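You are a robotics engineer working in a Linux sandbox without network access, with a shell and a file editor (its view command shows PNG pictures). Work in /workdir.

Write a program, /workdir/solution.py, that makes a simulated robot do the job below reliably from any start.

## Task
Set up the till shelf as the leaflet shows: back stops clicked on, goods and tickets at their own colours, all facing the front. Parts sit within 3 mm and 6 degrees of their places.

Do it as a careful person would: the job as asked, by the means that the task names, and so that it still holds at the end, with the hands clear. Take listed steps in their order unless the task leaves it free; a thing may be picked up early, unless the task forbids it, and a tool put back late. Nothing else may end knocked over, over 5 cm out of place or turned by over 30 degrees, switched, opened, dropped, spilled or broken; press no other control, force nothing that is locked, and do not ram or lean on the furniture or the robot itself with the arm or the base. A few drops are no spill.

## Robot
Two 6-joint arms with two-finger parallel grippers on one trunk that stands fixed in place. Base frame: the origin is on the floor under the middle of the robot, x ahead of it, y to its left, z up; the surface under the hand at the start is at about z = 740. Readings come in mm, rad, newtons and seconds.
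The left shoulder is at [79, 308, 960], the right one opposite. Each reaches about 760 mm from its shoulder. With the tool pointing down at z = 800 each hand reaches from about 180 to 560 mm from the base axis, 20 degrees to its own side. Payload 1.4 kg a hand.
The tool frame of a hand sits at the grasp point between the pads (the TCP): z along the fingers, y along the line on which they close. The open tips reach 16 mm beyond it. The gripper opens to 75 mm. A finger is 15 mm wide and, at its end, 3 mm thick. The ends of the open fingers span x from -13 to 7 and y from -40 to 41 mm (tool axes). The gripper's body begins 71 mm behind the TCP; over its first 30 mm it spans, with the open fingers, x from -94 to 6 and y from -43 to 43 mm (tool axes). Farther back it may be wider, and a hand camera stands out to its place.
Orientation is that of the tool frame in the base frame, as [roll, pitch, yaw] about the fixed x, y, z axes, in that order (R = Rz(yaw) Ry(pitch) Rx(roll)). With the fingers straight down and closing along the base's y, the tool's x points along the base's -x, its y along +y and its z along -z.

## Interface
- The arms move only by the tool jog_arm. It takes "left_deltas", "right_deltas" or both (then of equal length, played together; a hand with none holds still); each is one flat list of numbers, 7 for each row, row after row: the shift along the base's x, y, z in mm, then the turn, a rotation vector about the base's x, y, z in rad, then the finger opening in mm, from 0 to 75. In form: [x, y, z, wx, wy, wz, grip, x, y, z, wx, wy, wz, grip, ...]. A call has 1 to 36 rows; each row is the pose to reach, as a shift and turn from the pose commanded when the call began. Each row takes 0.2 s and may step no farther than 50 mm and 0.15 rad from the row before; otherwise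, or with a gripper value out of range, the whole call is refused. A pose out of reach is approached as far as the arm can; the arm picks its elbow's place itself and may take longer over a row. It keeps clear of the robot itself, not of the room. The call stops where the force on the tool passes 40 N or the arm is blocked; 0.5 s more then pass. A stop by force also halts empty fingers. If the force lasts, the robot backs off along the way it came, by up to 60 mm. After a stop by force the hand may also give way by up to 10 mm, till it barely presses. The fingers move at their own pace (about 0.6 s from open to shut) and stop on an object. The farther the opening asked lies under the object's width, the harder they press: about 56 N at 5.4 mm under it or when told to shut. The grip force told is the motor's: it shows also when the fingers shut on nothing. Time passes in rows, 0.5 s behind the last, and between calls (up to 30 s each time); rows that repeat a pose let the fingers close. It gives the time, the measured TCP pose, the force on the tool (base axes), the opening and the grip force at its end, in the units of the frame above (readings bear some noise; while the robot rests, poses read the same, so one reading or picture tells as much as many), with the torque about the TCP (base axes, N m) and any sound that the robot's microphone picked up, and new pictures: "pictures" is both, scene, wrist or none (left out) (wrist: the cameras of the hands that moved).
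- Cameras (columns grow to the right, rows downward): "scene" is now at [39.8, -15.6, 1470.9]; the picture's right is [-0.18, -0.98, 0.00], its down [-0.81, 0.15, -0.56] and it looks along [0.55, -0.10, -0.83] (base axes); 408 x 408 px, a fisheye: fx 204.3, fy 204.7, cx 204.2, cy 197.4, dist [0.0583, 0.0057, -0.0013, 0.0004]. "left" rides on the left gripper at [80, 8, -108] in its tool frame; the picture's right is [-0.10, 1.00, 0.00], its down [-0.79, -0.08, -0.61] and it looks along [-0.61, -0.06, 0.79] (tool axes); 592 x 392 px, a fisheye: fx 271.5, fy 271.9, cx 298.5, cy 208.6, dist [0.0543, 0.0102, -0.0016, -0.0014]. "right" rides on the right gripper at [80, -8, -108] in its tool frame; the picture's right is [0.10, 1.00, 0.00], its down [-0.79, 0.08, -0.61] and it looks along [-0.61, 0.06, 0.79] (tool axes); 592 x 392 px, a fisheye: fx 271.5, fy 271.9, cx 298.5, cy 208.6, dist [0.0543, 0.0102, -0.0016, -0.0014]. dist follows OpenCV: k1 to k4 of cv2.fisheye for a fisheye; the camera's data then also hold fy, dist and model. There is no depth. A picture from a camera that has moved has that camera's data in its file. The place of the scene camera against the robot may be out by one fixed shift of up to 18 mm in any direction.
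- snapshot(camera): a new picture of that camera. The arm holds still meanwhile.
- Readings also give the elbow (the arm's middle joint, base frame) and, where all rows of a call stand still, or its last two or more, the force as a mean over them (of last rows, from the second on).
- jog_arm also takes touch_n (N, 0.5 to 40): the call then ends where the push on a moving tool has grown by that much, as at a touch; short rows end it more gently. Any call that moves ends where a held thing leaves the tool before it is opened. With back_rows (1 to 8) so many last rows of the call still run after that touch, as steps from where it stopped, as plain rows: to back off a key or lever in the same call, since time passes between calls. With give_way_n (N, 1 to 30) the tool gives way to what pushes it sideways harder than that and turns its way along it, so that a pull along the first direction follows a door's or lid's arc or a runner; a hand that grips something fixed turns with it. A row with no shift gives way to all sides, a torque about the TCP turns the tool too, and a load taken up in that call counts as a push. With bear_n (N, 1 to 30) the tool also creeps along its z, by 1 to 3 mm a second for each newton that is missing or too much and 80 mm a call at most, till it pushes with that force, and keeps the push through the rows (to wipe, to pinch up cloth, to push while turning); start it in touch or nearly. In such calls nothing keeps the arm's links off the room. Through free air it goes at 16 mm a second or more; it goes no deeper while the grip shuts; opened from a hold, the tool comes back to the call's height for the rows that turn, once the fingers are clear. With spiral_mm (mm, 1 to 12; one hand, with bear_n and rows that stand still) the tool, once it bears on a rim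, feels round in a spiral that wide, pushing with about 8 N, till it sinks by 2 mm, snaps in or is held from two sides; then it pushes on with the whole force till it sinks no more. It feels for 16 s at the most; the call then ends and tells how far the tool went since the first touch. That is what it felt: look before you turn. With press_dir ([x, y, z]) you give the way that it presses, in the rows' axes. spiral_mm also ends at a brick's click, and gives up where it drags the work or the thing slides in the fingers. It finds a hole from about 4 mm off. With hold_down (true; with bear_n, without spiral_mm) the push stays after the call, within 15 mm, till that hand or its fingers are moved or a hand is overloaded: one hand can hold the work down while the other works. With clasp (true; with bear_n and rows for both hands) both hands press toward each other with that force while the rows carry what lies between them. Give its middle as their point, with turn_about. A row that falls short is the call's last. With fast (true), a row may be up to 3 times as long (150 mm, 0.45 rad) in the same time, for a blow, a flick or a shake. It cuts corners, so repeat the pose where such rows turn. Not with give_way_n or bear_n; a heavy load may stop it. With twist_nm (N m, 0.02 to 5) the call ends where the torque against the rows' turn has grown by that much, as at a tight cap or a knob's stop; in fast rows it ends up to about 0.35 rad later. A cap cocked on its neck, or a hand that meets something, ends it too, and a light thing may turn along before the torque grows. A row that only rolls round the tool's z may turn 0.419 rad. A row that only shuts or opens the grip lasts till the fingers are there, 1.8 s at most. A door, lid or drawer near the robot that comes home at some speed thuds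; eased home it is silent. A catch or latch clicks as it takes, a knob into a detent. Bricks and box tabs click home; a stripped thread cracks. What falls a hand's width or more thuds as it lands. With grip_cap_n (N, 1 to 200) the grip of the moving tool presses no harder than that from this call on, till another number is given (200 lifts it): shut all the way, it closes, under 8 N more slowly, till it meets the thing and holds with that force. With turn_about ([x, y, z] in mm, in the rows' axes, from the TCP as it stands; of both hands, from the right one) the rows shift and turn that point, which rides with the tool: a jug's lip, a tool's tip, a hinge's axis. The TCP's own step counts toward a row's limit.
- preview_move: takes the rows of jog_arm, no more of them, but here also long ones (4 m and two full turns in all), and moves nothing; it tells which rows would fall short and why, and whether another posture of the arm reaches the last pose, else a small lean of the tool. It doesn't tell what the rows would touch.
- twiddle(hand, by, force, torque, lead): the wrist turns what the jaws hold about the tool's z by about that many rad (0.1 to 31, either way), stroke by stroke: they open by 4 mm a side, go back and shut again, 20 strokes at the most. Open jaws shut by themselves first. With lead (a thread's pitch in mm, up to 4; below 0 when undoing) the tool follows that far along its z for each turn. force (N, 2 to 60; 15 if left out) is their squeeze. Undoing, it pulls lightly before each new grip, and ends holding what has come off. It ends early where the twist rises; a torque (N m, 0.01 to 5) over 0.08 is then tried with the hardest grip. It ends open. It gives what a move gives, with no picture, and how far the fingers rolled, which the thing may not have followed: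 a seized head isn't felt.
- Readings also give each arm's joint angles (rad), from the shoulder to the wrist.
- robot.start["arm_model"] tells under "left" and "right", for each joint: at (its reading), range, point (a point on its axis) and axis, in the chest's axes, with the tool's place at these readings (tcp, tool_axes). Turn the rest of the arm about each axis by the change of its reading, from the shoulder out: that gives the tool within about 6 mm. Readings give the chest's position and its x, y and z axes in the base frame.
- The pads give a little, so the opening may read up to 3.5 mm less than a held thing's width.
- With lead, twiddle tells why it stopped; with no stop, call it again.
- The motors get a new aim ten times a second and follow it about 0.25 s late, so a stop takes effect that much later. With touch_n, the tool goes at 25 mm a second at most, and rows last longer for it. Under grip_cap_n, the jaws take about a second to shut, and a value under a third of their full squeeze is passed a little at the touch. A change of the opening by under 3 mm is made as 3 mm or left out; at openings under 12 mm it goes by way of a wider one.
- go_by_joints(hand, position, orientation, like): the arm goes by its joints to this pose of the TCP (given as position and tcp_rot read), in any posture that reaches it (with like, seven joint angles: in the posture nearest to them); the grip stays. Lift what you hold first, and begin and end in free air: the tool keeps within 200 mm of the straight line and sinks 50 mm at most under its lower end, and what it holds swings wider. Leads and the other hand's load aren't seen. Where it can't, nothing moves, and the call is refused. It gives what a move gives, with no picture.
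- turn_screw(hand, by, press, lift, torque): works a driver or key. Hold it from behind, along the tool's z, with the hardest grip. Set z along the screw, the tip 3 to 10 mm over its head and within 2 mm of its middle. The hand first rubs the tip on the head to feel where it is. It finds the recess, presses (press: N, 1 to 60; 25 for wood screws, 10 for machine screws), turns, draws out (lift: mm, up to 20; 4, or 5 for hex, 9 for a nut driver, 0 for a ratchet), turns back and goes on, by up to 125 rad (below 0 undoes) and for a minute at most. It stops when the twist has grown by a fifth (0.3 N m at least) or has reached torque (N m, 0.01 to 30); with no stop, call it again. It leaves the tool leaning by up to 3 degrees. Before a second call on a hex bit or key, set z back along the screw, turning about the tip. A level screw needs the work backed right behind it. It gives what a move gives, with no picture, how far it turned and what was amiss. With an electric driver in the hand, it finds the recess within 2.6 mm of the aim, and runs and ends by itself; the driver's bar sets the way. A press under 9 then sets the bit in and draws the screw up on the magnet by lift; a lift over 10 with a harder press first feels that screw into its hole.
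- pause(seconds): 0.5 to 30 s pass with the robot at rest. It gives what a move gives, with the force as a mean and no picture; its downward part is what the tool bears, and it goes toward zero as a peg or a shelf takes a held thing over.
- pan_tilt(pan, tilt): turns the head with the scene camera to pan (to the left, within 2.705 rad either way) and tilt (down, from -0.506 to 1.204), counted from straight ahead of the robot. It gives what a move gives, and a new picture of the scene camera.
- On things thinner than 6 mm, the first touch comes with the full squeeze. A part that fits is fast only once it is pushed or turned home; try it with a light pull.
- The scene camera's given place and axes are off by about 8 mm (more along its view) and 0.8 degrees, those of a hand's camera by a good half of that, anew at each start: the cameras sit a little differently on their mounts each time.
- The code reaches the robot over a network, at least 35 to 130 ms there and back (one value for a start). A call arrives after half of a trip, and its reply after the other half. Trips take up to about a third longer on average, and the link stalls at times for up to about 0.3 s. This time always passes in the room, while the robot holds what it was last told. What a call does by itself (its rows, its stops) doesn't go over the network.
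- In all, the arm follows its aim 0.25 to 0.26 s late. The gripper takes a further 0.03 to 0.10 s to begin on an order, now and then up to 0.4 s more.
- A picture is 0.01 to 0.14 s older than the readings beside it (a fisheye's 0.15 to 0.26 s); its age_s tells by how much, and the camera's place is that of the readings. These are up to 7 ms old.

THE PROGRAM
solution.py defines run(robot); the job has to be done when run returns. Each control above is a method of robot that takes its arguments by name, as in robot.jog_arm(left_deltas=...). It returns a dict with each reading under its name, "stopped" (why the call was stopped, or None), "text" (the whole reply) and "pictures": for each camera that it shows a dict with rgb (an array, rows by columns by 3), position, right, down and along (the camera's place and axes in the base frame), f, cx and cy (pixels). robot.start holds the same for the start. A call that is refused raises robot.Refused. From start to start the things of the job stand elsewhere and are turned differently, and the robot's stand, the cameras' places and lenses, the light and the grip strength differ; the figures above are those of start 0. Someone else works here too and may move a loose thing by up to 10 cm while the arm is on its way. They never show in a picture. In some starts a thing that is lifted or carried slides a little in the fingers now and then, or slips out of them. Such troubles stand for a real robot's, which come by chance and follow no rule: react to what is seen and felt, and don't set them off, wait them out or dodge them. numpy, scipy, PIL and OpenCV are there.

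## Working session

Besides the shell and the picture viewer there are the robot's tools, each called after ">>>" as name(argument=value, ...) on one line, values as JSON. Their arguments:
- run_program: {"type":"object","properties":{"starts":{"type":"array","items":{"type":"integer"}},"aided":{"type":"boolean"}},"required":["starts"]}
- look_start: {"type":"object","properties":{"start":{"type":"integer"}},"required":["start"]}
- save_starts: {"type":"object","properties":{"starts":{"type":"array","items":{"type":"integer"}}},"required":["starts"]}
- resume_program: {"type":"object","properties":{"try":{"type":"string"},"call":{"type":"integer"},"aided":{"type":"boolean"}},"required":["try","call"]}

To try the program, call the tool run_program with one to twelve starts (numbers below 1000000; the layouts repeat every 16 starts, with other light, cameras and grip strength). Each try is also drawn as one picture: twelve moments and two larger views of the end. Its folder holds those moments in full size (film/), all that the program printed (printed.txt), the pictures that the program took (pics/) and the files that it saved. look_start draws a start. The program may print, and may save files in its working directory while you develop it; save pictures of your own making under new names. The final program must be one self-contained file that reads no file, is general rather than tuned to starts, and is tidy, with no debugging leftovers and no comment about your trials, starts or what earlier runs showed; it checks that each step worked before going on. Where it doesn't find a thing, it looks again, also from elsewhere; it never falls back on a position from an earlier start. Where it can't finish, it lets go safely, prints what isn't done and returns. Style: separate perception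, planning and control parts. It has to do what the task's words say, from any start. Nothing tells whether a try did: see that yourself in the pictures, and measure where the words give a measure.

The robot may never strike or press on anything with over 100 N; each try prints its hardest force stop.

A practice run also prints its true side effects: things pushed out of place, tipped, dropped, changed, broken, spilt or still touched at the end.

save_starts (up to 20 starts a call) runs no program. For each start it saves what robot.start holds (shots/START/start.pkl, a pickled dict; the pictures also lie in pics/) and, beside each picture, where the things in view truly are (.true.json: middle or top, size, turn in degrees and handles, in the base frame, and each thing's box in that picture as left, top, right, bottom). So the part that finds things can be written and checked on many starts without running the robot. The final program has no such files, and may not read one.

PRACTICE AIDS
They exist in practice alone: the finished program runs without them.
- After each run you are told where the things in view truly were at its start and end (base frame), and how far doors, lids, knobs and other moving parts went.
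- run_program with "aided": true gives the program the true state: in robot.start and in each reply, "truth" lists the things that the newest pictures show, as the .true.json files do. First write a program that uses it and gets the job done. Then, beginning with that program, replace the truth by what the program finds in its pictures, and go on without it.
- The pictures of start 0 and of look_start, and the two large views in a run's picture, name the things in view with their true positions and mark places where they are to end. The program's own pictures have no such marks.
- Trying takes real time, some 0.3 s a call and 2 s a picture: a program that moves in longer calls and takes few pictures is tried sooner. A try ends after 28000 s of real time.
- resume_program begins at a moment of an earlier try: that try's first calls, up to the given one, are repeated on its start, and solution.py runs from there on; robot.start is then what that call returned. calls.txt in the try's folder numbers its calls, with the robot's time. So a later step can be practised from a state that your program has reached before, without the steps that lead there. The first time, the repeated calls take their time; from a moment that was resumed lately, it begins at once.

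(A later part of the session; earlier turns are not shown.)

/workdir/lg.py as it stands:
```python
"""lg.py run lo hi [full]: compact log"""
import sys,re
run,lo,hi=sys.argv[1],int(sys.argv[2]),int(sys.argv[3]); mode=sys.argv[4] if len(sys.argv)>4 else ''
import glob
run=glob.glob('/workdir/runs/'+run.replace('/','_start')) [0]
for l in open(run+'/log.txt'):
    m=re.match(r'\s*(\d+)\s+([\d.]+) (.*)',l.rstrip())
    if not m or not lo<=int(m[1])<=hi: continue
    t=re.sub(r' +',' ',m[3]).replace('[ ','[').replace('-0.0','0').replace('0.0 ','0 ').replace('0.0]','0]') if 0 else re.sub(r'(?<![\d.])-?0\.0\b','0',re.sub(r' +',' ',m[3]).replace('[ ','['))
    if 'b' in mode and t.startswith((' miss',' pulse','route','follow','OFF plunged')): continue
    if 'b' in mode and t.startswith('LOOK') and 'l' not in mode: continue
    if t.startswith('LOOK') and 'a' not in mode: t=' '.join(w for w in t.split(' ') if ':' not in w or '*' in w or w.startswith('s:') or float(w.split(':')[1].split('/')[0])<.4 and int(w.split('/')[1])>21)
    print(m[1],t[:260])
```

```bash
cd /workdir && cat src/c_vision2.py src/c_vision3.py
```

```text
DESK_AREA = np.array([[240.0, -620.0], [800.0, 800.0]])
SUPPORT_NEEDED, POINTS_NEEDED = 0.4, 22


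class Thing:
    """A model at a place. A fit may take it from its anchor, or else from its last place, by its spread
    about its pivot. A thing that is fixed has no spread."""

    def __init__(self, name, model, place, spread=None):
        self.name, self.model, self.place, self.spread = name, model, place, spread
        self.anchor, self.pivot = None, pose()


class View:
    """Fits a camera and things to one picture. Riders are things that move with the camera."""

    def __init__(self, picture, camera, doubt, things, riders=(), fitted=None):
        self.picture, self.camera, self.riders = picture, camera, list(riders)
        self.things, self.fitted = list(things) + self.riders, fitted
        self.expected, self.doubt, self.doubt_left = camera, doubt, doubt
        self.support, self.count = {}, {}

    def scene(self):
        return [(thing.model, thing.place) for thing in self.things]

    def outline(self, thing, spacing=3.5):
        return Outline(self.picture, self.camera, self.scene(), self.things.index(thing), spacing)

    def colour_fit(self, thing):
        """How well the colours of the thing's faces fit the picture, from 0 to 1."""
        corners = self.picture.project(apply(inverse(self.camera) @ thing.place, thing.model.points))
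        pixels = grid(*np.linspace(corners.min(0), corners.max(0), 22).T)
        pixels = pixels[self.picture.shows(pixels)]
        _, owner, _, colour = cast(self.scene(), self.camera, self.picture.rays(pixels))
        own = owner == self.things.index(thing)
        return self.picture.chance_at(pixels[own], colour[own]).sum() / (own.sum() + 3)

    def coloured_outline(self, thing, spacing):
        outline = self.outline(thing, spacing)
        outline.keep(outline.before != outline.behind)
        return outline

    def traced(self):
        return [thing for thing in self.fitted or self.things if len(thing.model.edges)]

    def shows(self, thing):
        return self.count.get(thing, 0) >= POINTS_NEEDED and self.support[thing] >= SUPPORT_NEEDED

    def lacks(self, thing):
        return self.count.get(thing, 0) >= POINTS_NEEDED and self.support[thing] < SUPPORT_NEEDED

    def move_camera(self, camera):
        for rider in self.riders:
            rider.place = camera @ inverse(self.camera) @ rider.place
            if rider.anchor is not None:
                rider.anchor = camera @ inverse(self.camera) @ rider.anchor
        self.camera = camera

    def steer(self, reach):
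        """Turns the camera by the shift of the picture, up to reach pixels, that fits best."""
        steps = np.arange(-reach, reach + 1, 3.0)
        shifts, scores, seen = grid(steps, steps), 0, [np.empty((0, 2))]
        for thing in self.traced():
            if thing not in self.riders:
                outline = self.coloured_outline(thing, 7)
                pixels, normals = outline.seen(self.picture, inverse(self.camera) @ thing.place)
                scores = scores + outline.agreement(self.picture, pixels + shifts[:, None], normals, 3.5).sum(1)
                seen.append(pixels)
        pixels = np.vstack(seen)
        if len(pixels) > 10:
            shift = shifts[np.argmax(scores * (1 - 0.15 * np.sum(shifts ** 2, 1) / reach ** 2))]
            correction = Rotation.align_vectors(self.picture.rays(pixels), self.picture.rays(pixels + shift))[0]
            self.move_camera(self.camera @ pose(rotation=correction.as_matrix()))

    def try_places(self, thing, places, shifts):
        """Puts the thing at the best of these places, each with each shift, and gives its outline's score."""
        to_camera, results = inverse(self.camera), []
        pixel = norm(apply(places[0], thing.model.centre) - self.camera[:3, 3]) / self.picture.focal[0]
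        gaps = {max(1.5, gap / pixel) for gap in (1.2, 3.5)}
        for thing.place in places:
            outline = self.coloured_outline(thing, 2 if pixel > 2 else 4)
            _, normals = outline.seen(self.picture, to_camera @ thing.place)
            pixels = self.picture.project(apply(to_camera, apply(thing.place, outline.points) + shifts[:, None]))
            scores = sum(outline.agreement(self.picture, pixels, normals, gap).sum(1) for gap in gaps)
            score = scores.max() / len(gaps) / (len(normals) + 12)
            thing.place = shifted(thing.place, shifts[scores.argmax()])
            results.append((score + self.colour_fit(thing), score, thing.place))
        _, score, thing.place = max(results, key=lambda result: result[0])
        return score

    def try_standing(self, thing, spot, radius, yaws):
        steps = np.linspace(-radius, radius, 11)
        return self.try_places(thing, [upright(*spot, DESK_Z, yaw) for yaw in yaws], grid(steps, steps, [0]))

    def place_roughly(self, thing, radius, yaws):
        """Moves a standing thing to the best fit near its place, if there is a fair one."""
        place = thing.place
        if self.try_standing(thing, place[:2, 3], radius, yaws) < 0.3:
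            thing.place = place

    def likely_spots(self, thing, count=4):
        """Free spots on the desk where the picture has the thing's colour."""
        spots = grid(*(np.arange(low, high, 8.0) for low, high in DESK_AREA.T))
        for other in self.things:
            if other is not thing and other not in self.riders:
                inside = apply(inverse(other.place), np.c_[spots, np.full(len(spots), DESK_Z + 10)])
                near = np.flatnonzero(np.linalg.norm(inside - other.model.centre, axis=1) < other.model.radius + 20)
                spots = np.delete(spots, near[other.model.distance(inside[near]) < 14], 0)
        half = thing.model.high[0] - thing.model.low[0]
        core = grid([-0.2 * half[0], 0.2 * half[0]], [-0.22 * half[1], 0.22 * half[1]],
                    np.linspace(0.1, 0.92, 5) * half[2])
        pixels = self.picture.project(apply(inverse(self.camera), np.c_[spots, np.full(len(spots), DESK_Z)][:, None]
                                            + core))
        inside = self.picture.shows(pixels, 0)
        own, white = ((self.picture.chance_at(pixels, colour) * inside).mean(1)
                      for colour in (thing.model.colours[0], PALE))
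        scores = own + 0.7 * np.minimum(white, own) * (PALE in thing.model.colours)
        found = []
        while len(found) < count and scores.max() > 0.25:
            found.append(spots[scores.argmax()])
            scores[np.linalg.norm(spots - found[-1], axis=1) < 35] = 0
        return found

    def find_standing(self, thing, yaws, near=None):
        """Searches the desk, or its part near a point, for a thing, and gives the score."""
        best, best_place = 0.0, thing.place
        for spot in self.likely_spots(thing):
            if near is None or norm(spot - near[:2]) < 160:
                score = self.try_standing(thing, spot, 20, yaws)
                if score > best:
                    best, best_place = score, thing.place
        thing.place = best_place
        return best

    def refine(self, reaches):
        """Fits the camera and all places at once. What the picture does not bear out stays where it was."""
        frame = lambda thing: self.camera if thing in self.riders else np.eye(4)
        before = {thing: inverse(frame(thing)) @ thing.place for thing in self.traced()}
        for index, reach in enumerate(reaches):
            if index in (0, len(reaches) // 2):
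                outlines = {thing: self.outline(thing) for thing in before}
                outlines = {thing: outline for thing, outline in outlines.items() if len(outline.points) > 3}
            matches = {thing: outline.match(self.picture, inverse(self.camera) @ thing.place, reach)
                       for thing, outline in outlines.items()}
            for _ in range(2):
                priors = {thing: frame(thing) @ before[thing] if thing.anchor is None else thing.anchor
                          for thing in outlines}
                misses = self._step(outlines, matches, priors, max(0.5, reach / 3))
        self.support, self.count = {}, {}
        for thing, outline in outlines.items():
            coloured = (outline.before != outline.behind) & outline.clean
            self.count[thing] = int(coloured.sum())
            self.support[thing] = float(np.sum((np.abs(misses[thing]) < 1) * np.minimum(2 * matches[thing][2], 1)
                                               * coloured) / max(coloured.sum(), 1))
            if not self.shows(thing):
                thing.place = frame(thing) @ before[thing]

    def _step(self, outlines, matches, priors, softness):
        free = [thing for thing in outlines if thing.spread is not None]
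        columns = {thing: np.arange(6) + 6 * (i + 1) for i, thing in enumerate(free)}
        normal, pull, misses = np.zeros((6 * len(free) + 6,) * 2), np.zeros(6 * len(free) + 6), {}
        normal[:6, :6] = np.linalg.inv(self.doubt)
        pull[:6] = normal[:6, :6] @ difference(self.expected, self.camera)
        for thing in free:
            axes = np.kron(np.eye(2), thing.place[:3, :3] if thing in self.riders else np.eye(3))
            firmness = axes / thing.spread ** 2 @ axes.T
            normal[np.ix_(columns[thing], columns[thing])] = firmness
            pull[columns[thing]] = firmness @ difference(priors[thing] @ thing.pivot, thing.place @ thing.pivot)
        for thing, outline in outlines.items():
            normals, found, trust = matches[thing]
            points = apply(thing.place, outline.points)
            pixels, rates = pixel_rates(self.picture, apply(inverse(self.camera), points), normals)
            rates = rates @ self.camera[:3, :3].T
            misses[thing] = np.sum((found - pixels) * normals, 1)
            weights = trust / (1 + (misses[thing] / softness) ** 2) / (1 + outline.crowd / 15) / softness
            slopes = -np.c_[rates, np.cross(points - self.camera[:3, 3], rates)] * (thing not in self.riders)
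            used = np.arange(6)
            if thing in columns:
                slopes = np.c_[slopes, rates, np.cross(points - (thing.place @ thing.pivot)[:3, 3], rates)]
                used = np.r_[used, columns[thing]]
            normal[np.ix_(used, used)] += slopes.T @ (slopes * weights[:, None])
            pull[used] += slopes.T @ (weights * misses[thing])
        covariance = np.linalg.inv(normal)
        change = covariance @ pull
        for thing in free:
            thing.place = nudged(thing.place @ thing.pivot, change[columns[thing]]) @ inverse(thing.pivot)
        self.move_camera(nudged(self.camera, change[:6]))
        self.doubt_left = covariance[:6, :6]
        return misses


def find_shelf(picture):
    """The rough place of the shelf, by its three stripes, and how well they fit."""
    points = np.vstack([grid(np.linspace(-62, 62, 5), [y - 16, y + 16], [FLOOR_Z]) for y in LANE_Y.values()])
    colours = np.repeat(list(LANE_Y), 10)
    spots = grid(*(np.arange(low, high, 8.0) for low, high in DESK_AREA.T), [DESK_Z])
    best, best_place = 0.0, None
    for yaw in np.arange(-40, 41, 10) * DEG:
        seen = apply(inverse(picture.reported), spots[:, None] + points @ turn((0, 0, yaw)).T)
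        scores = picture.chance_at(picture.project(seen), colours).mean(1)
        if scores.max() > best:
            best, best_place = scores.max(), upright(*spots[scores > scores.max() - 0.04].mean(0), yaw)
    return best_place, best


def nominal_mount(side):
    """The hand camera's pose in the tool's frame, and its doubt."""
    sign = 1 if side == 'left' else -1
    u, _, v = np.linalg.svd(np.c_[[-0.10 * sign, 1, 0], [-0.79, -0.08 * sign, -0.61], [-0.61, -0.06 * sign, 0.79]])
    doubt = np.eye(6) * (0.45 * DEG) ** 2
    doubt[:3, :3] = u @ v @ np.diag([3.0, 3.0, 7.0]) ** 2 @ (u @ v).T
    return pose((80, 8 * sign, -108), u @ v), doubt


def measure_mount(picture, side, opening):
    """The hand camera's true pose in the tool's frame, from the outlines of the fingers."""
    fingers = Thing('fingers', Model([Solid(shape, DARK) for shape in finger_shapes(opening)]), pose())
    body = Thing('hand', Model([Solid(block((-94, 12), (-75, 75), (-110, -50)), MASKED, traced=False)]), pose())
    view = View(picture, *nominal_mount(side), [fingers, body])
    view.refine((22, 16, 12, 8))
    view.refine((6, 4, 3, 2, 1.5, 1.5))
    return view.camera
class Part(Thing):
    def __init__(self, kind, place, spread):
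        super().__init__(kind.name, kind.model, place)
        self.kind, self.home = kind, place
        self.expect(spread)

    def expect(self, spread, anchor=None):
        """Sets how the part may move from now on. It turns about the point where it is held, or else about its
        foot, half way down a slot."""
        self.spread, self.anchor = spread, anchor
        self.pivot = pose(self.kind.hold if spread is SPREAD_HELD or spread is SPREAD_SLIPPED else 5 * UP)

    def loose(self):
        return self.spread is SPREAD_GUESSED or self.spread is SPREAD_STANDING

    def overlaps(self, other):
        core = self.model.centre + 0.7 * (self.kind.skin[:, :3] - self.model.centre)
        return other.model.distance(apply(inverse(other.place) @ self.place, core)).min() < 0


@functools.lru_cache(maxsize=None)
def hand_mask(opening):
    shapes = finger_shapes(opening, 1.2) + [block((-94, 12), (-75, 75), (-110, -50))]
    return Model([Solid(shape, MASKED, traced=False) for shape in shapes])


class Bench:
    """What is known of the shelf and the parts. All places count from the shelf as it was first seen."""

    def __init__(self, picture, place):
        self.shelf = Thing('shelf', SHELF, place, np.array([30, 30, 0.05, 1e-4, 1e-4, 0.2]))
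        view = View(picture, picture.reported, np.diag([1, 1, 8, 0.6 * DEG, 0.6 * DEG, 0.3 * DEG]) ** 2, [self.shelf])
        view.refine((4, 3, 2, 2, 1.5, 1.5))
        self.shelf.spread, place = None, self.shelf.place
        self.scene_error = inverse(picture.reported) @ view.camera
        self.parts = [Part(DIVIDER_KIND, place @ pose((0, y, RACK_Z)), SPREAD_RACKED) for y in DIVIDER_RACK_Y]
        slots = [place @ pose((x, TICKET_RACK_Y, RACK_Z)) for x in TICKET_RACK_X]
        face = grid([-1.5], np.linspace(-20, 20, 9), [32, 36, 40])
        seen = [picture.project(apply(inverse(view.camera) @ slot, face)) for slot in slots]
        colours = max(itertools.permutations(TICKET_KINDS),
                      key=lambda order: sum(picture.chance_at(*pair).sum() for pair in zip(seen, order)))
        self.parts += [Part(TICKET_KINDS[colour], slot, SPREAD_RACKED) for colour, slot in zip(colours, slots)]
        self.things = [self.shelf, Thing('racks', RACKS, place)] + self.parts
        for part in self.parts:
            part.expect(SPREAD_RACKED, part.place)

    def add(self, part):
        self.parts.append(part)
        self.things.append(part)

    def forget(self, part):
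        """Gives up what was known of a part's place. One that needs a rack is to be looked for there."""
        if part.kind.stands:
            self.parts.remove(part)
            self.things.remove(part)
        else:
            part.place = part.home
            part.expect(SPREAD_ADRIFT, part.home)

    def missing(self, goals):
        kinds = [goal.kind for goal in goals]
        for part in self.parts:
            kinds.remove(part.kind)
        return kinds

    def scene_view(self, picture):
        doubt = np.diag([1, 1, 1, 0.3 * DEG, 0.3 * DEG, 0.3 * DEG]) ** 2
        view = View(picture, picture.reported @ self.scene_error, doubt, [self.shelf])
        view.refine((3, 2, 1.5, 1.5))
        view.things = list(self.things)
        return view

    def search(self, view, kinds):
        """Looks over the desk for parts of these kinds, and adds those that it finds."""
        found = []
        for kind in sorted(kinds, key=lambda kind: -kind.model.high[:, 2].max()):
            part = Part(kind, pose(), SPREAD_GUESSED)
            view.things.append(part)
            if view.find_standing(part, np.array([-30, 0, 30]) * DEG) > 0.2:
                found.append(part)
            else:
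                view.things.remove(part)
        for part in found:
            score = view.try_standing(part, part.place[:2, 3], 8, np.arange(-45, 46, 15) * DEG)
            if score > 0.27 and not any(part.overlaps(thing) for thing in self.things):
                self.add(part)

    def seek(self, view, part):
        """Searches around a part's place for a better fit, and tells whether there is one."""
        state = part.place, part.spread, part.anchor
        merit = view.support.get(part, 0) + view.colour_fit(part)
        others = [thing for thing in view.things if thing not in view.riders]
        placed = any(view.shows(thing) for thing in others if thing is not part)
        trial = View(view.picture, view.camera, view.doubt_left if placed else view.doubt, others, view.riders, [part])
        strained = False
        if part in view.riders:
            strained = np.abs(difference(inverse(part.anchor @ part.pivot) @ part.place @ part.pivot, pose())
                              / part.spread).max() > 2.5
            steps = np.arange(-14, 15, 2.0)
            places = [part.place @ part.pivot @ pose(rotation=turn((0, angle, 0))) @ inverse(part.pivot)
                      for angle in np.arange(-30, 31, 6) * DEG]
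            if not view.shows(part) or not strained:
                trial.try_places(part, places, grid(steps, [0], steps) @ part.place[:3, :3].T)
            part.expect(SPREAD_SLIPPED)
        elif part.loose():
            yaws = np.arange(-60, 61, 12) * DEG
            if trial.try_standing(part, part.place[:2, 3], 15, yaws) < 0.4:
                trial.find_standing(part, yaws[::2], state[0][:3, 3])
                trial.try_standing(part, part.place[:2, 3], 8, yaws)
            part.expect(SPREAD_GUESSED)
        else:
            trial.try_places(part, [part.place], grid(np.arange(-6, 7, 2), np.arange(-6, 7, 1), np.arange(-12, 13, 2)))
            part.expect(SPREAD_ADRIFT)
        trial.refine((6, 4, 3, 2, 1.5))
        lean = lean_of(inverse(state[0]) @ part.place)
        gain_needed = (-0.03 if strained else 0.1) + 0.01 * lean / DEG
        better = trial.shows(part) and trial.support[part] + trial.colour_fit(part) > merit + gain_needed
        log('sought', part, state[0], view, trial, better)  # dev
        if better:
            view.camera = trial.camera
            part.expect(state[1], part.place if part in view.riders else None)
        else:
            trial.move_camera(view.camera)
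            part.place = state[0]
            part.expect(*state[1:])
        return better

    def look(self, arm, picture, focus=None):
        """Fits a hand camera's picture, and updates the arm's model, its grip and the places of the parts.
        A divider is seen end-on, where many places fit alike, so it is not sought without need."""
        camera, doubt, _ = arm.model.camera(arm.joints)
        riders = [Thing('hand', hand_mask(round(arm.opening)), arm.tool())]
        if arm.load:
            arm.load.expect(SPREAD_HELD, arm.tool() @ arm.first_grip)
            riders.append(arm.load)
        sights = {thing: apply(inverse(camera) @ thing.place, thing.model.centre) for thing in self.things}
        things = [thing for thing, sight in sights.items() if thing is not arm.load and norm(sight) < 620
                  and sight[2] + thing.model.radius > 0.4 * norm(sight)]
        near = sorted((part for part in self.parts if part in things and norm(sights[part]) < 420),
                      key=lambda part: norm(sights[part]))
        view = View(picture, camera, doubt, things, riders)
        if not arm.model.calibrated:
            view.steer(66)
            view.refine((12, 10, 8, 6))
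        for part in near:
            if part.spread is SPREAD_GUESSED:
                view.place_roughly(part, 14, np.arange(-48, 49, 12) * DEG)
        view.refine((8, 6, 4, 3, 2, 1.5))
        doubtful = [part for part in near if part is focus and part.kind is not DIVIDER_KIND
                    or part.loose() and view.count.get(part, 0) > 60 and view.support[part] < 0.2]
        doubtful += [part for part in riders[1:] if part.kind is not DIVIDER_KIND or view.lacks(part)]
        if [part for part in doubtful if self.seek(view, part)]:
            view.refine((4, 3, 2, 1.5))
        log('look', arm, view, camera, focus)  # dev
        if any(view.shows(thing) for thing in things):
            arm.model.learn(arm.joints, view)
            arm.model.calibrated |= view.shows(self.shelf)
        if arm.load:
            to_tool = arm.model.mount @ inverse(view.camera)
            arm.grip, arm.first_grip = to_tool @ arm.load.place, to_tool @ arm.load.anchor
        for part in near:
            if part.spread is SPREAD_GUESSED and view.shows(part):
                part.expect(SPREAD_STANDING)
        return view
```

```bash
cd /workdir && python lg.py 027/35 135 160 b | cut -c1-260; cat runs/027_start35/calls.txt | sed -n 145,160p | cut -c1-300; ls runs/027_start35
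```

```text
141 OFF lined back stop of the pink lane [2.0 -1.2 16.0] [-0.3 -0.3 1.0] T err [0.2 -0.1 -0.4] yaw 1/1 tilt 0/0
143 OFF seen back stop of the pink lane [0.4 0 3.2] [0.2 0.2 1.3] T err [-0.1 -0.2 -0.1] yaw 1/1 tilt 0/1
145 !! ['heard: snap']
146 grip 44.0 -> 43.8 N 0 None
148 OFF left back stop of the pink lane [-0.1 -0.2 0] [0 0 -0.3] T err [0.2 -0.3 -0.4] yaw -0/0 tilt 0/0
148 PLAN blue box [644.0 -234.0 740.0] yaw 1 -> rear blue box [520.0 -35.0] right tilt 35 yaw 0 cost 16.1
151 PLAN blue box [644.0 -233.0 740.0] yaw 2 -> rear blue box [520.0 -35.0] right tilt 35 yaw 0 cost 10.2
154 grip 0 -> 48.8 N 17.5 None
156 !! ['stopped in row 4 (right hand): the held thing left the tool; the commanded pose is now the measured one']
156 RETRY the right arm was stopped: stopped in row 4 (right hand): the held thing left the tool; the commanded pose is now the measured one
156 SETBACK the right arm was stopped: stopped in row 4 (right hand): the held thing left the tool; the commanded pose is now the measured one
157 grip 72.0 -> 72.2 N 0.2 None
145 203.5 s jog_arm
146 205.6 s jog_arm
147 207.5 s jog_arm
148 207.6 s snapshot
149 216.6 s jog_arm
150 221.2 s jog_arm
151 221.2 s snapshot
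152 223.4 s jog_arm
153 223.5 s snapshot
154 226.2 s jog_arm
155 228.2 s jog_arm
156 230.9 s jog_arm
157 232.1 s jog_arm
158 236.7 s jog_arm
159 237.7 s pan_tilt
160 238.8 s pause
calls.txt
film
film.png
log.pkl
log.txt
pics
printed.txt
solution.py
```

```bash
cd /workdir && python lg.py 027/35 148 160 a | cut -c1-330; ls runs/027_start35/pics | sed -n 60,110p | tr '\n' ' '
```

```text
148 LOOK l tool [-0.5 0.2 -0.9] [0.1 0.1 0] s:0.65/190 d:0.37/83 d:0.10/78 gt:1.00/12 pt:0.85/61 pb:0.66/54 pb:1.00/20 bb:0.95/103 bs:0.97/36 bs:0.92/80 bs*:0.92/71 col 0.98 T err [0.2 -0.3 -0.4] yaw -0/0 tilt 0/0
148 OFF left back stop of the pink lane [-0.1 -0.2 0] [0 0 -0.3] T err [0.2 -0.3 -0.4] yaw -0/0 tilt 0/0
148 PLAN blue box [644.0 -234.0 740.0] yaw 1 -> rear blue box [520.0 -35.0] right tilt 35 yaw 0 cost 16.1
148 route left [[104, 528, 1028]]
149 follow l 20 rows, short [-2 1 -1 1 -3 -5] [1 -1 1 1 -1 1] mm [1.2 -0.1 0.2] open 43.8
149 route right [[633, -234, 912]]
150 follow r 18 rows, short [2 -6 14 -9 -1 -15] [1 1 -1 -1 -1 1] mm [-1.0 0 -0.8] open 71.6
151 LOOK r tool [0.1 2.2 0.2] [0.5 0 -0.1] s:0.73/98 d:0.65/46 gb:0.85/37 pb:0.93/152 bb*:0.85/174 col 0.97 T err [0.6 1.0 -0.3] yaw 2/2 tilt 0/0
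151 PLAN blue box [644.0 -233.0 740.0] yaw 2 -> rear blue box [520.0 -35.0] right tilt 35 yaw 0 cost 10.2
152 follow r 5 rows, short [0 1 4 -10 0 1] [-1 1 -1 -1 0 -1] mm [1.0 0.1 -1.0] open 71.6
153 LOOK r tool [-0.3 1.4 0.1] [-0.2 0.1 0.3] s:0.85/85 d:0.60/28 gb:1.00/16 pb:0.76/194 pb:1.00/32 bb*:0.85/300 col 0.95 T err [0.7 0.8 -0.3] yaw 2/2 tilt 0/0
153  miss [0.6 -0.8 -0.6 0.1 -0.1 -0.1]
154 grip 0 -> 48.8 N 17.5 None
155 follow r 3 rows, short [1 -1 -3 5 0 -1] [0 -1 -1 1 0 0] mm [-0.4 0.7 1.1] open 48.8
155 route right [[626, -235, 987], [515, -35, 1005], [515, -35, 954]]
156 !! ['stopped in row 4 (right hand): the held thing left the tool; the commanded pose is now the measured one']
156 RETRY the right arm was stopped: stopped in row 4 (right hand): the held thing left the tool; the commanded pose is now the measured one
156 SETBACK the right arm was stopped: stopped in row 4 (right hand): the held thing left the tool; the commanded pose is now the measured one
157 grip 72.0 -> 72.2 N 0.2 None
157 route right [[119, -491, 1032]]
158 follow r 18 rows, short [-5 0 3 1 -5 6] [-1 -1 1 1 1 0] mm [-1.8 0.4 -0.5] open 72.2
095_right.png 097_right.json 097_right.png 103_right.json 103_right.png 110_right.json 110_right.png 113_right.json 113_right.png 116_right.json 116_right.png 122_right.json 122_right.png 126_left.json 126_left.png 128_left.json 128_left.png 134_left.json 134_left.png 138_left.json 138_left.png 140_left.json 140_left.png 142_left.json 142_left.png 145_left.json 145_left.png 150_left.json 150_left.png 153_left.json 153_left.png 155_left.json 155_left.png 159_left.json 159_left.png 163_left.json 163_left.png 166_left.json 166_left.png 168_left.json 168_left.png 174_left.json 174_left.png 178_right.json 178_right.png 180_right.json 180_right.png 187_scene.json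 187_scene.png 189_scene.json 189_scene.png 
```

View /workdir/runs/027_start35/film.png

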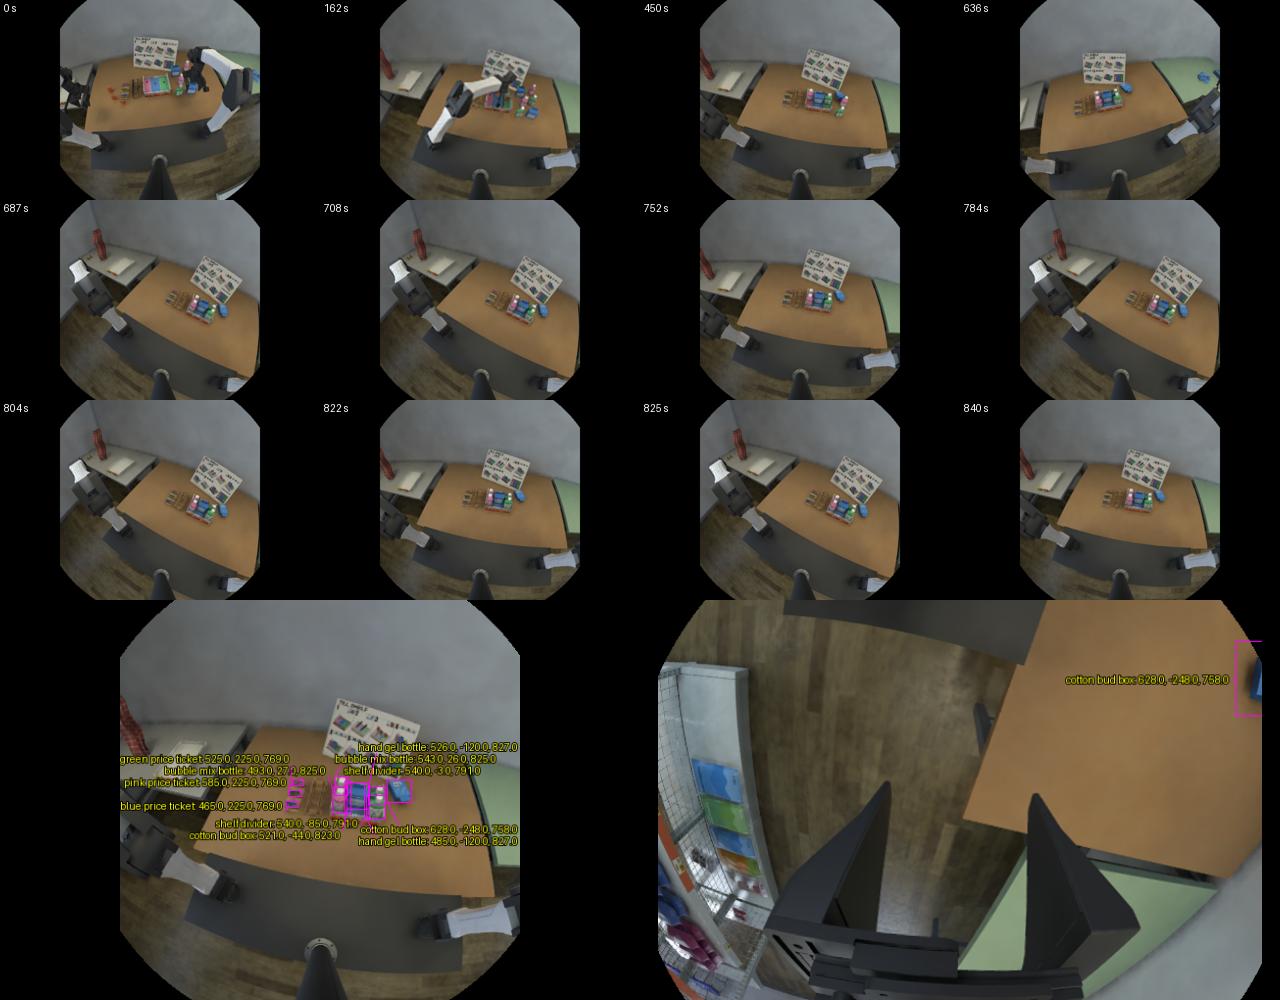

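```bash
cd /workdir && grep -l "left the tool\|slipped out" runs/*/log.txt runs/*/printed.txt 2>/dev/null; echo; grep -h "left the tool\|slipped out" runs/*/log.txt | cut -c1-200 | sort | uniq -c | head -20; echo; ls runs | wc -l; ls runs | tr '\n' ' '; cat runs/027_start35/printed.txt | head -30
```

```text
runs/020_start16/log.txt
runs/022_start35/log.txt
runs/022_start37/log.txt
runs/027_start35/log.txt
runs/020_start16/printed.txt
runs/022_start35/printed.txt
runs/022_start37/printed.txt
runs/027_start35/printed.txt

      1  156  230.9 !! ['stopped in row 4 (right hand): the held thing left the tool; the commanded pose is now the measured one']
      1  156  230.9 RETRY the right arm was stopped: stopped in row 4 (right hand): the held thing left the tool; the commanded pose is now the measured one
      1  156  230.9 SETBACK the right arm was stopped: stopped in row 4 (right hand): the held thing left the tool; the commanded pose is now the measured one
      1  544  637.5 !! ['stopped in row 3 (left hand): the held thing left the tool; the commanded pose is now the measured one']
      1  544  637.5 RETRY the left arm was stopped: stopped in row 3 (left hand): the held thing left the tool; the commanded pose is now the measured one
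      1  544  637.5 SETBACK the left arm was stopped: stopped in row 3 (left hand): the held thing left the tool; the commanded pose is now the measured one
      1  583  688.1 !! ['stopped in row 1 (right hand): the held thing left the tool; the commanded pose is now the measured one']
      1  583  688.1 SETBACK the right arm was stopped: stopped in row 1 (right hand): the held thing left the tool; the commanded pose is now the measured one
      1  749  908.1 !! ['stopped in row 1 (right hand): the held thing left the tool; the commanded pose is now the measured one']
      1  749  908.1 grip 0.0 -> 0.0 N 14.5 stopped in row 1 (right hand): the held thing left the tool; the commanded pose is now the measured one
      1 3781 4170.6 !! ["left hand out of reach, approached as far as the arm can: row 15 (row 15: the arm would meet the robot's body; short by 9.0 mm and 0.017 rad)", 'stopped in row 16 (left hand): the hel
      1 3781 4170.6 RETRY the left arm was stopped: stopped in row 16 (left hand): the held thing left the tool; the commanded pose is now the measured one
      1 3781 4170.6 SETBACK the left arm was stopped: stopped in row 16 (left hand): the held thing left the tool; the commanded pose is now the measured one

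61
002_start1 003_start0 004_start0 005_start0 006_start0 007_start0 008_start0 008_start1 008_start2 008_start3 008_start4 008_start5 008_start6 008_start7 009_start10 009_start11 009_start12 009_start13 009_start14 009_start15 009_start8 009_start9 010_start0 011_start0 011_start1 011_start5 012_start0 013_start0 013_start1 013_start5 014_start0 015_start0 016_start0 017_start0 018_start0 018_start1 018_start5 019_start0 019_start5 020_start16 020_start21 021_start16 022_start32 022_start35 022_start37 022_start38 022_start41 022_start46 023_start35 024_start32 024_start37 024_start41 025_start1 025_start32 025_start37 026_start1 026_start32 026_start37 027_start17 027_start35 027_start38 rear blue box: the right arm was stopped: stopped in row 4 (right hand): the held thing left the tool; the commanded pose is now the measured one
front blue box: the blue box is not where it was
front blue box: the blue box is not where it was
front blue box: the blue box is not where it was
front blue box: the blue box is not where it was
front blue box: the blue box is not where it was
front blue box: no blue box is to be found
front blue box: the blue box is not where it was
front blue box: the blue box is not where it was
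front blue box: the blue box is not where it was
front blue box: the blue box is not where it was
front blue box: the blue box is not where it was
front blue box: the blue box is not where it was
front blue box: the blue box is not where it was
front blue box: the blue box is not where it was
front blue box: the blue box is not where it was
Not done: front blue box, blue ticket, green ticket, pink ticket
wall 1685 s, sim 840 s, calls 589
```

```bash
cd /workdir && cat devtail.py; cat lg.py | head -40; cat ov.py | head -50
```

```text
import os, pickle, time, traceback
ONLY = None; LIMIT = 1400
_T0 = time.time(); _LOG = []; _NOW = [0.0]; _N = [0]
np.set_printoptions(precision=1, suppress=True, linewidth=200, floatmode='fixed')
def skipped(goal):
    return ONLY is not None and not any(w in goal.name for w in ONLY)
def _w(*a):
    with open('log.txt', 'a') as f: print('%4d %6.1f' % (_N[0], _NOW[0]), *a, file=f)
def _tw(t): return '%s %s' % (np.array(t[:3]), np.array(t[3:]) / DEG)
def _overlay(view, name):
    sc = 2; pic = view.picture; im = cv2.resize(pic.rgb, None, fx=sc, fy=sc, interpolation=cv2.INTER_CUBIC)
    for t in view.traced():
        o = view.outline(t, 4); px, _ = o.seen(pic, inverse(view.camera) @ t.place)
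        for q, cr in zip(px, o.before == o.behind):
            cv2.circle(im, tuple(np.rint(((q + .5) * sc - .5) * 16).astype(int)), 10, (0, 255, 255) if cr else (255, 0, 0) if view.lacks(t) else (255, 255, 0), -1, cv2.LINE_AA, 4)
    cv2.imwrite(name, im[::-1, ::-1, ::-1])
_TRUE = {}; _JOB = []
_NAMES = {'green bottle': 'hand gel bottle', 'pink bottle': 'bubble mix bottle', 'blue box': 'cotton bud box', 'back stop': 'back stop', 'divider': 'shelf divider', **{c + ' ticket': c + ' price ticket' for c in ('pink', 'blue', 'green')}}
def _truth(part):
    if 'shelf' not in _TRUE or not _JOB: return ''
    s = _TRUE['shelf']; S = upright(s['centre'][0], s['centre'][1], 740, (s['yaw'] + 90) * DEG) @ pose((6.0, 0, 0))
    mine = inverse(_JOB[0].bench.shelf.place) @ part.place; c = apply(mine, part.model.centre)
    same = [(apply(inverse(S), t['centre']), t) for t in _TRUE['all'] if t['name'] == _NAMES[part.name]]
    if not same: return 'T none'
    p, t = min(same, key=lambda e: norm(e[0] - c))
    return 'T err %s yaw %.0f/%.0f tilt %.0f/%.0f' % (c - p, yaw_of(mine) / DEG, t['yaw'] - s['yaw'], lean_of(mine) / DEG, t['tilt'])
def log(what, *a):
    if what == 'send':
        arm, aims, r = a; _LOG.append(('send', _N[0], arm.side, np.array(aims), arm.joints, r['stopped'], r[arm.side + '_contact_force'], arm.weight))
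    elif what == 'follow':
        arm, joints, heading = a; _LOG.append(('follow', _N[0], arm.side, joints, heading, arm.joints, arm.weight, arm.sliding_trim.copy()))
        _w('follow', arm.side[0], len(joints) - 1, 'rows, short', np.rint((joints[-1] - arm.joints) * 1000).astype(int), heading, 'mm', arm.model.tool(joints[-1])[:3, 3] - arm.tool()[:3, 3], 'open %.1f' % arm.opening)
    elif what == 'pulse':
        arm, want, got, lead = a; _LOG.append(('pulse', _N[0], arm.side, want, got, lead, arm.joints, arm.weight))
        _w('   pulse', np.rint(want * 1000).astype(int), '->', np.rint(got * 1000).astype(int))
    elif what == 'settle': _w('  miss', a[1])
    elif what == 'grip': _w('grip', a[0].asked_opening, '->', a[0].opening, 'N', a[1][a[0].side + '_gripper_force'], a[1]['stopped'])
    elif what == 'look':
        arm, view, cam, focus = a; tool0 = cam @ inverse(arm.model.mount); tool1 = view.camera @ inverse(arm.model.mount)
        s = ' '.join('%s:%.2f/%d' % (''.join(w[0] for w in t.name.split()) + ('*' if t is focus or t is arm.load else ''), view.support[t], view.count[t]) for t in view.count if view.count[t] > 10)
        _w('LOOK', arm.side[0], 'tool', _tw(difference(tool1, tool0)), ('grip ' + _tw(difference(arm.load.place, tool1 @ arm.grip))) if arm.load else '', s, 'col %.2f ' % view.colour_fit(arm.load or focus) + _truth(arm.load or focus) if (arm.load or focus) in view.things else '')
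        _LOG.append(('truth', _N[0], _TRUE.get('all')))
        _LOG.append(('look', _N[0], arm.side, arm.joints, arm.opening, arm.model.mount, cam, view.doubt, view.camera, view.doubt_left, arm.grip if arm.load else None, [(t.name, t.place, t.spread, t in view.riders) for t in view.things], arm.weight))
    elif what == 'route': _w('route', a[0].side, None if a[1] is None else [np.rint(a[0].model.tool(v)[:3, 3]).astype(int).tolist() for v in a[1]])
    elif what == 'plan':
        t = a[0]; z = t.grasp[:3, 2]; _w('PLAN', t.part.name, np.rint(t.part.place[:3, 3]), 'yaw %.0f' % (yaw_of(t.part.place) / DEG), '->', t.goal.name, np.rint(t.goal.place[:2, 3]), t.arm.side, 'tilt %.0f yaw %.0f cost %.1f' % (np.arccos(-z[2]) / DEG, np.arctan2(z[1], z[0]) / DEG, t.cost))
    elif what == 'survey':
        _JOB[:] = a[:1]
        if a[0].bench: _w('survey', a[0].bench.shelf.place[:2, 3], '%.1f' % (yaw_of(a[0].bench.shelf.place) / DEG), [(p.name, *np.rint(p.place[:2, 3]).astype(int).tolist()) for p in a[0].bench.parts])
    elif what == 'offset': _w('OFF', a[0], a[1].name, _tw(a[1].offset_of(a[2])), _truth(a[2]) if a[0] not in ('plunged',) else '')
    elif what == 'sought':
        if a[4]: _w('SOUGHT', a[0].name, _tw(difference(a[0].place, a[1])), 'support %.2f -> %.2f' % (a[2].support.get(a[0], -1), a[3].support[a[0]]))
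    else: _w(what, *a)
class _Counted:
    def __init__(self, robot): self._r = robot; self.start = robot.start; self.Refused = robot.Refused
    def __getattr__(self, name):
        f = getattr(self._r, name)
        def call(**kw):
            if _NOW[0] > LIMIT or time.time() - _T0 > 4200: raise RuntimeError('dev limit')
            _N[0] += 1; r = f(**kw)
            if 'time_s' in r: _NOW[0] = r['time_s']
            if r.get('truth'):
                _TRUE['all'] = r['truth']
                for t in r['truth']:
                    if t['name'] == 'till shelf': _TRUE['shelf'] = t
            odd = [l for l in r.get('text', '').split('\n') if l and not l.startswith(('left_', 'right_', 'time', 'chest', 'head', 'left joints allow', 'right joints allow', 'stops so far', 'mean force'))]
            odd = [l[:300] for l in odd if 'truth' not in l]
            if odd and name != 'snapshot' and name != 'pan_tilt': _w('!!', odd)
            return r
        return call
_run = run
def run(robot):
    try: _run(_Counted(robot))
    except Exception: _w(traceback.format_exc()); print(traceback.format_exc()[-200:])
    pickle.dump(_LOG, open('log.pkl', 'wb')); print('wall %.0f s, sim %.0f s, calls %d' % (time.time() - _T0, _NOW[0], _N[0]))
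"""lg.py run lo hi [full]: compact log"""
import sys,re
run,lo,hi=sys.argv[1],int(sys.argv[2]),int(sys.argv[3]); mode=sys.argv[4] if len(sys.argv)>4 else ''
import glob
run=glob.glob('/workdir/runs/'+run.replace('/','_start')) [0]
for l in open(run+'/log.txt'):
    m=re.match(r'\s*(\d+)\s+([\d.]+) (.*)',l.rstrip())
    if not m or not lo<=int(m[1])<=hi: continue
    t=re.sub(r' +',' ',m[3]).replace('[ ','[').replace('-0.0','0').replace('0.0 ','0 ').replace('0.0]','0]') if 0 else re.sub(r'(?<![\d.])-?0\.0\b','0',re.sub(r' +',' ',m[3]).replace('[ ','['))
    if 'b' in mode and t.startswith((' miss',' pulse','route','follow','OFF plunged')): continue
    if 'b' in mode and t.startswith('LOOK') and 'l' not in mode: continue
    if t.startswith('LOOK') and 'a' not in mode: t=' '.join(w for w in t.split(' ') if ':' not in w or '*' in w or w.startswith('s:') or float(w.split(':')[1].split('/')[0])<.4 and int(w.split('/')[1])>21)
    print(m[1],t[:260])
"""ov.py run scale n n n [x0 y0 x1 y1 as box=..] -> tmp/a.png"""
from dev import *
run=sys.argv[1]; sc=float(sys.argv[2]); L=looks(run); ims=[]; box=None; cols=None; raw=False
for a in sys.argv[3:]:
    if a.startswith('box='): box=list(map(int,a[4:].split(','))); continue
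    if a.startswith('cols='): cols=int(a[5:]); continue
    if a=='raw': raw=not raw; continue
    v=view_of(run,L[int(a)]); k=max(2,int(np.ceil(sc)))
    im=draw(v,k) if not raw else cv2.resize(v.picture.rgb,None,fx=k,fy=k,interpolation=cv2.INTER_CUBIC)[::-1,::-1].copy()
    if box: im=im[box[1]*k:box[3]*k,box[0]*k:box[2]*k]
    im=cv2.resize(im,None,fx=sc/k,fy=sc/k,interpolation=cv2.INTER_AREA); cv2.putText(im,a,(4,16),0,.6,(255,255,0),2); ims.append(im)
util.save(ims,'tmp/a.png',cols or min(len(ims),max(1,1800//ims[0].shape[1])))
```

```bash
cd /workdir && grep -n "left the tool" runs/022_start35/log.txt runs/022_start37/log.txt runs/020_start16/log.txt | cut -c1-140; python lg.py 022/35 530 546 b | cut -c1-220; echo; grep -n "grip 0\.0\|PLAN" runs/022_start35/log.txt | head -30 | cut -c1-160; echo;  grep -n "grip 0\.0" runs/023_start35/log.txt | head -30 | cut -c1-160; grep -c SOUGHT runs/02[2-7]*/log.txt
```

```text
runs/022_start35/log.txt:1058: 583  688.1 !! ['stopped in row 1 (right hand): the held thing left the tool; the commanded pose is now the me
runs/022_start35/log.txt:1059: 583  688.1 SETBACK the right arm was stopped: stopped in row 1 (right hand): the held thing left the tool; th
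runs/022_start35/log.txt:1393: 749  908.1 !! ['stopped in row 1 (right hand): the held thing left the tool; the commanded pose is now the me
runs/022_start35/log.txt:1394: 749  908.1 grip 0.0 -> 0.0 N 14.5 stopped in row 1 (right hand): the held thing left the tool; the commanded 
runs/022_start37/log.txt:7241:3781 4170.6 !! ["left hand out of reach, approached as far as the arm can: row 15 (row 15: the arm would meet 
runs/022_start37/log.txt:7242:3781 4170.6 RETRY the left arm was stopped: stopped in row 16 (left hand): the held thing left the tool; the c
runs/022_start37/log.txt:7243:3781 4170.6 SETBACK the left arm was stopped: stopped in row 16 (left hand): the held thing left the tool; the
runs/020_start16/log.txt:1050: 544  637.5 !! ['stopped in row 3 (left hand): the held thing left the tool; the commanded pose is now the mea
runs/020_start16/log.txt:1051: 544  637.5 RETRY the left arm was stopped: stopped in row 3 (left hand): the held thing left the tool; the co
runs/020_start16/log.txt:1052: 544  637.5 SETBACK the left arm was stopped: stopped in row 3 (left hand): the held thing left the tool; the 
531 RETRY the divider has slid too far in the fingers
534 RETRY the divider has slid too far in the fingers
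537 RETRY the divider has slid too far in the fingers
537 SETBACK the divider has slid too far in the fingers
539 RETRY the divider has slid too far in the fingers
541 RETRY the divider has slid too far in the fingers
544 RETRY the divider has slid too far in the fingers
545 SETBACK the divider has slid too far in the fingers

2:   5    5.5 PLAN divider [538.0 114.0 748.0] yaw 0 -> right divider [539.0 -78.0] left tilt 40 yaw 0 cost 7.8
6:   7   11.6 PLAN divider [538.0 114.0 748.0] yaw 0 -> right divider [539.0 -78.0] left tilt 45 yaw 0 cost 9.9
10:   9   15.3 PLAN divider [538.0 113.0 748.0] yaw 0 -> right divider [539.0 -78.0] left tilt 45 yaw 0 cost 9.8
16:  13   20.2 grip 0.0 -> 2.0 N 59.8 None
46:  29   41.2 PLAN divider [542.0 -80.0 759.0] yaw 1 -> right divider [539.0 -78.0] right tilt 20 yaw 0 cost 9.5
52:  32   50.8 PLAN divider [541.0 -78.0 760.0] yaw -0 -> right divider [539.0 -78.0] right tilt 20 yaw 0 cost 3.5
56:  34   54.0 PLAN divider [542.0 -77.0 761.0] yaw 0 -> right divider [539.0 -78.0] right tilt 20 yaw 0 cost 3.5
63:  38   59.5 grip 0.0 -> 2.0 N 60.0 None
1061: 584  689.1 PLAN pink bottle [ 544.0 -261.0  740.0] yaw -2 -> rear pink bottle [541.0  34.0] right tilt 40 yaw 12 cost 6.8
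1065: 586  696.8 PLAN pink bottle [ 544.0 -260.0  740.0] yaw -2 -> rear pink bottle [541.0  34.0] right tilt 40 yaw 12 cost 6.8
1072: 590  704.5 grip 0.0 -> 26.0 N 41.6 None
1168: 637  756.9 PLAN pink bottle [543.0  35.0 762.0] yaw 0 -> rear pink bottle [541.0  34.0] right tilt 40 yaw 12 cost 6.7
1175: 641  763.5 PLAN pink bottle [543.0  35.0 763.0] yaw 0 -> rear pink bottle [541.0  34.0] right tilt 40 yaw 12 cost 6.7
1181: 643  766.6 PLAN pink bottle [543.0  34.0 764.0] yaw -1 -> rear pink bottle [541.0  34.0] right tilt 40 yaw 12 cost 6.7
1192: 649  775.7 grip 0.0 -> 26.8 N 41.3 None
1261: 683  811.1 PLAN blue box [ 442.0 -326.0  740.0] yaw -12 -> front blue box [483.0 -37.0] right tilt 25 yaw 0 cost 7.4
1267: 685  816.4 PLAN blue box [ 442.0 -326.0  740.0] yaw -12 -> front blue box [483.0 -37.0] right tilt 25 yaw 0 cost 7.4
1275: 690  827.0 grip 0.0 -> 0.0 N 0.0 None
1279: 692  830.1 PLAN blue box [ 441.0 -326.0  740.0] yaw -12 -> front blue box [483.0 -37.0] right tilt 25 yaw 0 cost 7.4
1286: 694  833.1 PLAN blue box [ 426.0 -324.0  740.0] yaw -12 -> front blue box [483.0 -37.0] right tilt 25 yaw 0 cost 7.4
1298: 701  846.3 grip 0.0 -> 0.0 N 46.1 None
1302: 703  849.4 PLAN blue box [ 439.0 -326.0  740.0] yaw -14 -> front blue box [483.0 -37.0] right tilt 25 yaw 0 cost 7.4
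1308: 705  852.6 PLAN blue box [ 434.0 -325.0  740.0] yaw -15 -> front blue box [483.0 -37.0] right tilt 25 yaw 0 cost 7.4
1319: 712  862.7 grip 0.0 -> 48.6 N 17.6 None
1382: 743  897.5 PLAN green bottle [ 434.0 -221.0  740.0] yaw 9 -> front green bottle [ 484.0 -114.0] right tilt 20 yaw 0 cost 5.2
1387: 745  901.6 PLAN green bottle [ 437.0 -221.0  740.0] yaw 11 -> front green bottle [ 484.0 -114.0] right tilt 20 yaw 0 cost 5.2
1394: 749  908.1 grip 0.0 -> 0.0 N 14.5 stopped in row 1 (right hand): the held thing left the tool; the commanded pose is now the measured one
1398: 751  911.2 PLAN green bottle [ 437.0 -220.0  740.0] yaw 11 -> front green bottle [ 484.0 -114.0] right tilt 20 yaw 0 cost 5.2
1404: 753  913.6 PLAN green bottle [ 436.0 -221.0  740.0] yaw 11 -> front green bottle [ 484.0 -114.0] right tilt 20 yaw 0 cost 5.2
1412: 758  921.4 grip 0.0 -> 22.4 N 41.4 None

runs/022_start32/log.txt:12
runs/022_start35/log.txt:29
runs/022_start37/log.txt:25
runs/022_start38/log.txt:16
runs/022_start41/log.txt:11
runs/022_start46/log.txt:2
runs/023_start35/log.txt:0
runs/024_start32/log.txt:1
runs/024_start37/log.txt:7
runs/024_start41/log.txt:1
runs/025_start1/log.txt:4
runs/025_start32/log.txt:1
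runs/025_start37/log.txt:0
runs/026_start1/log.txt:0
runs/026_start32/log.txt:2
runs/026_start37/log.txt:2
runs/027_start17/log.txt:2
runs/027_start35/log.txt:1
runs/027_start38/log.txt:1
```

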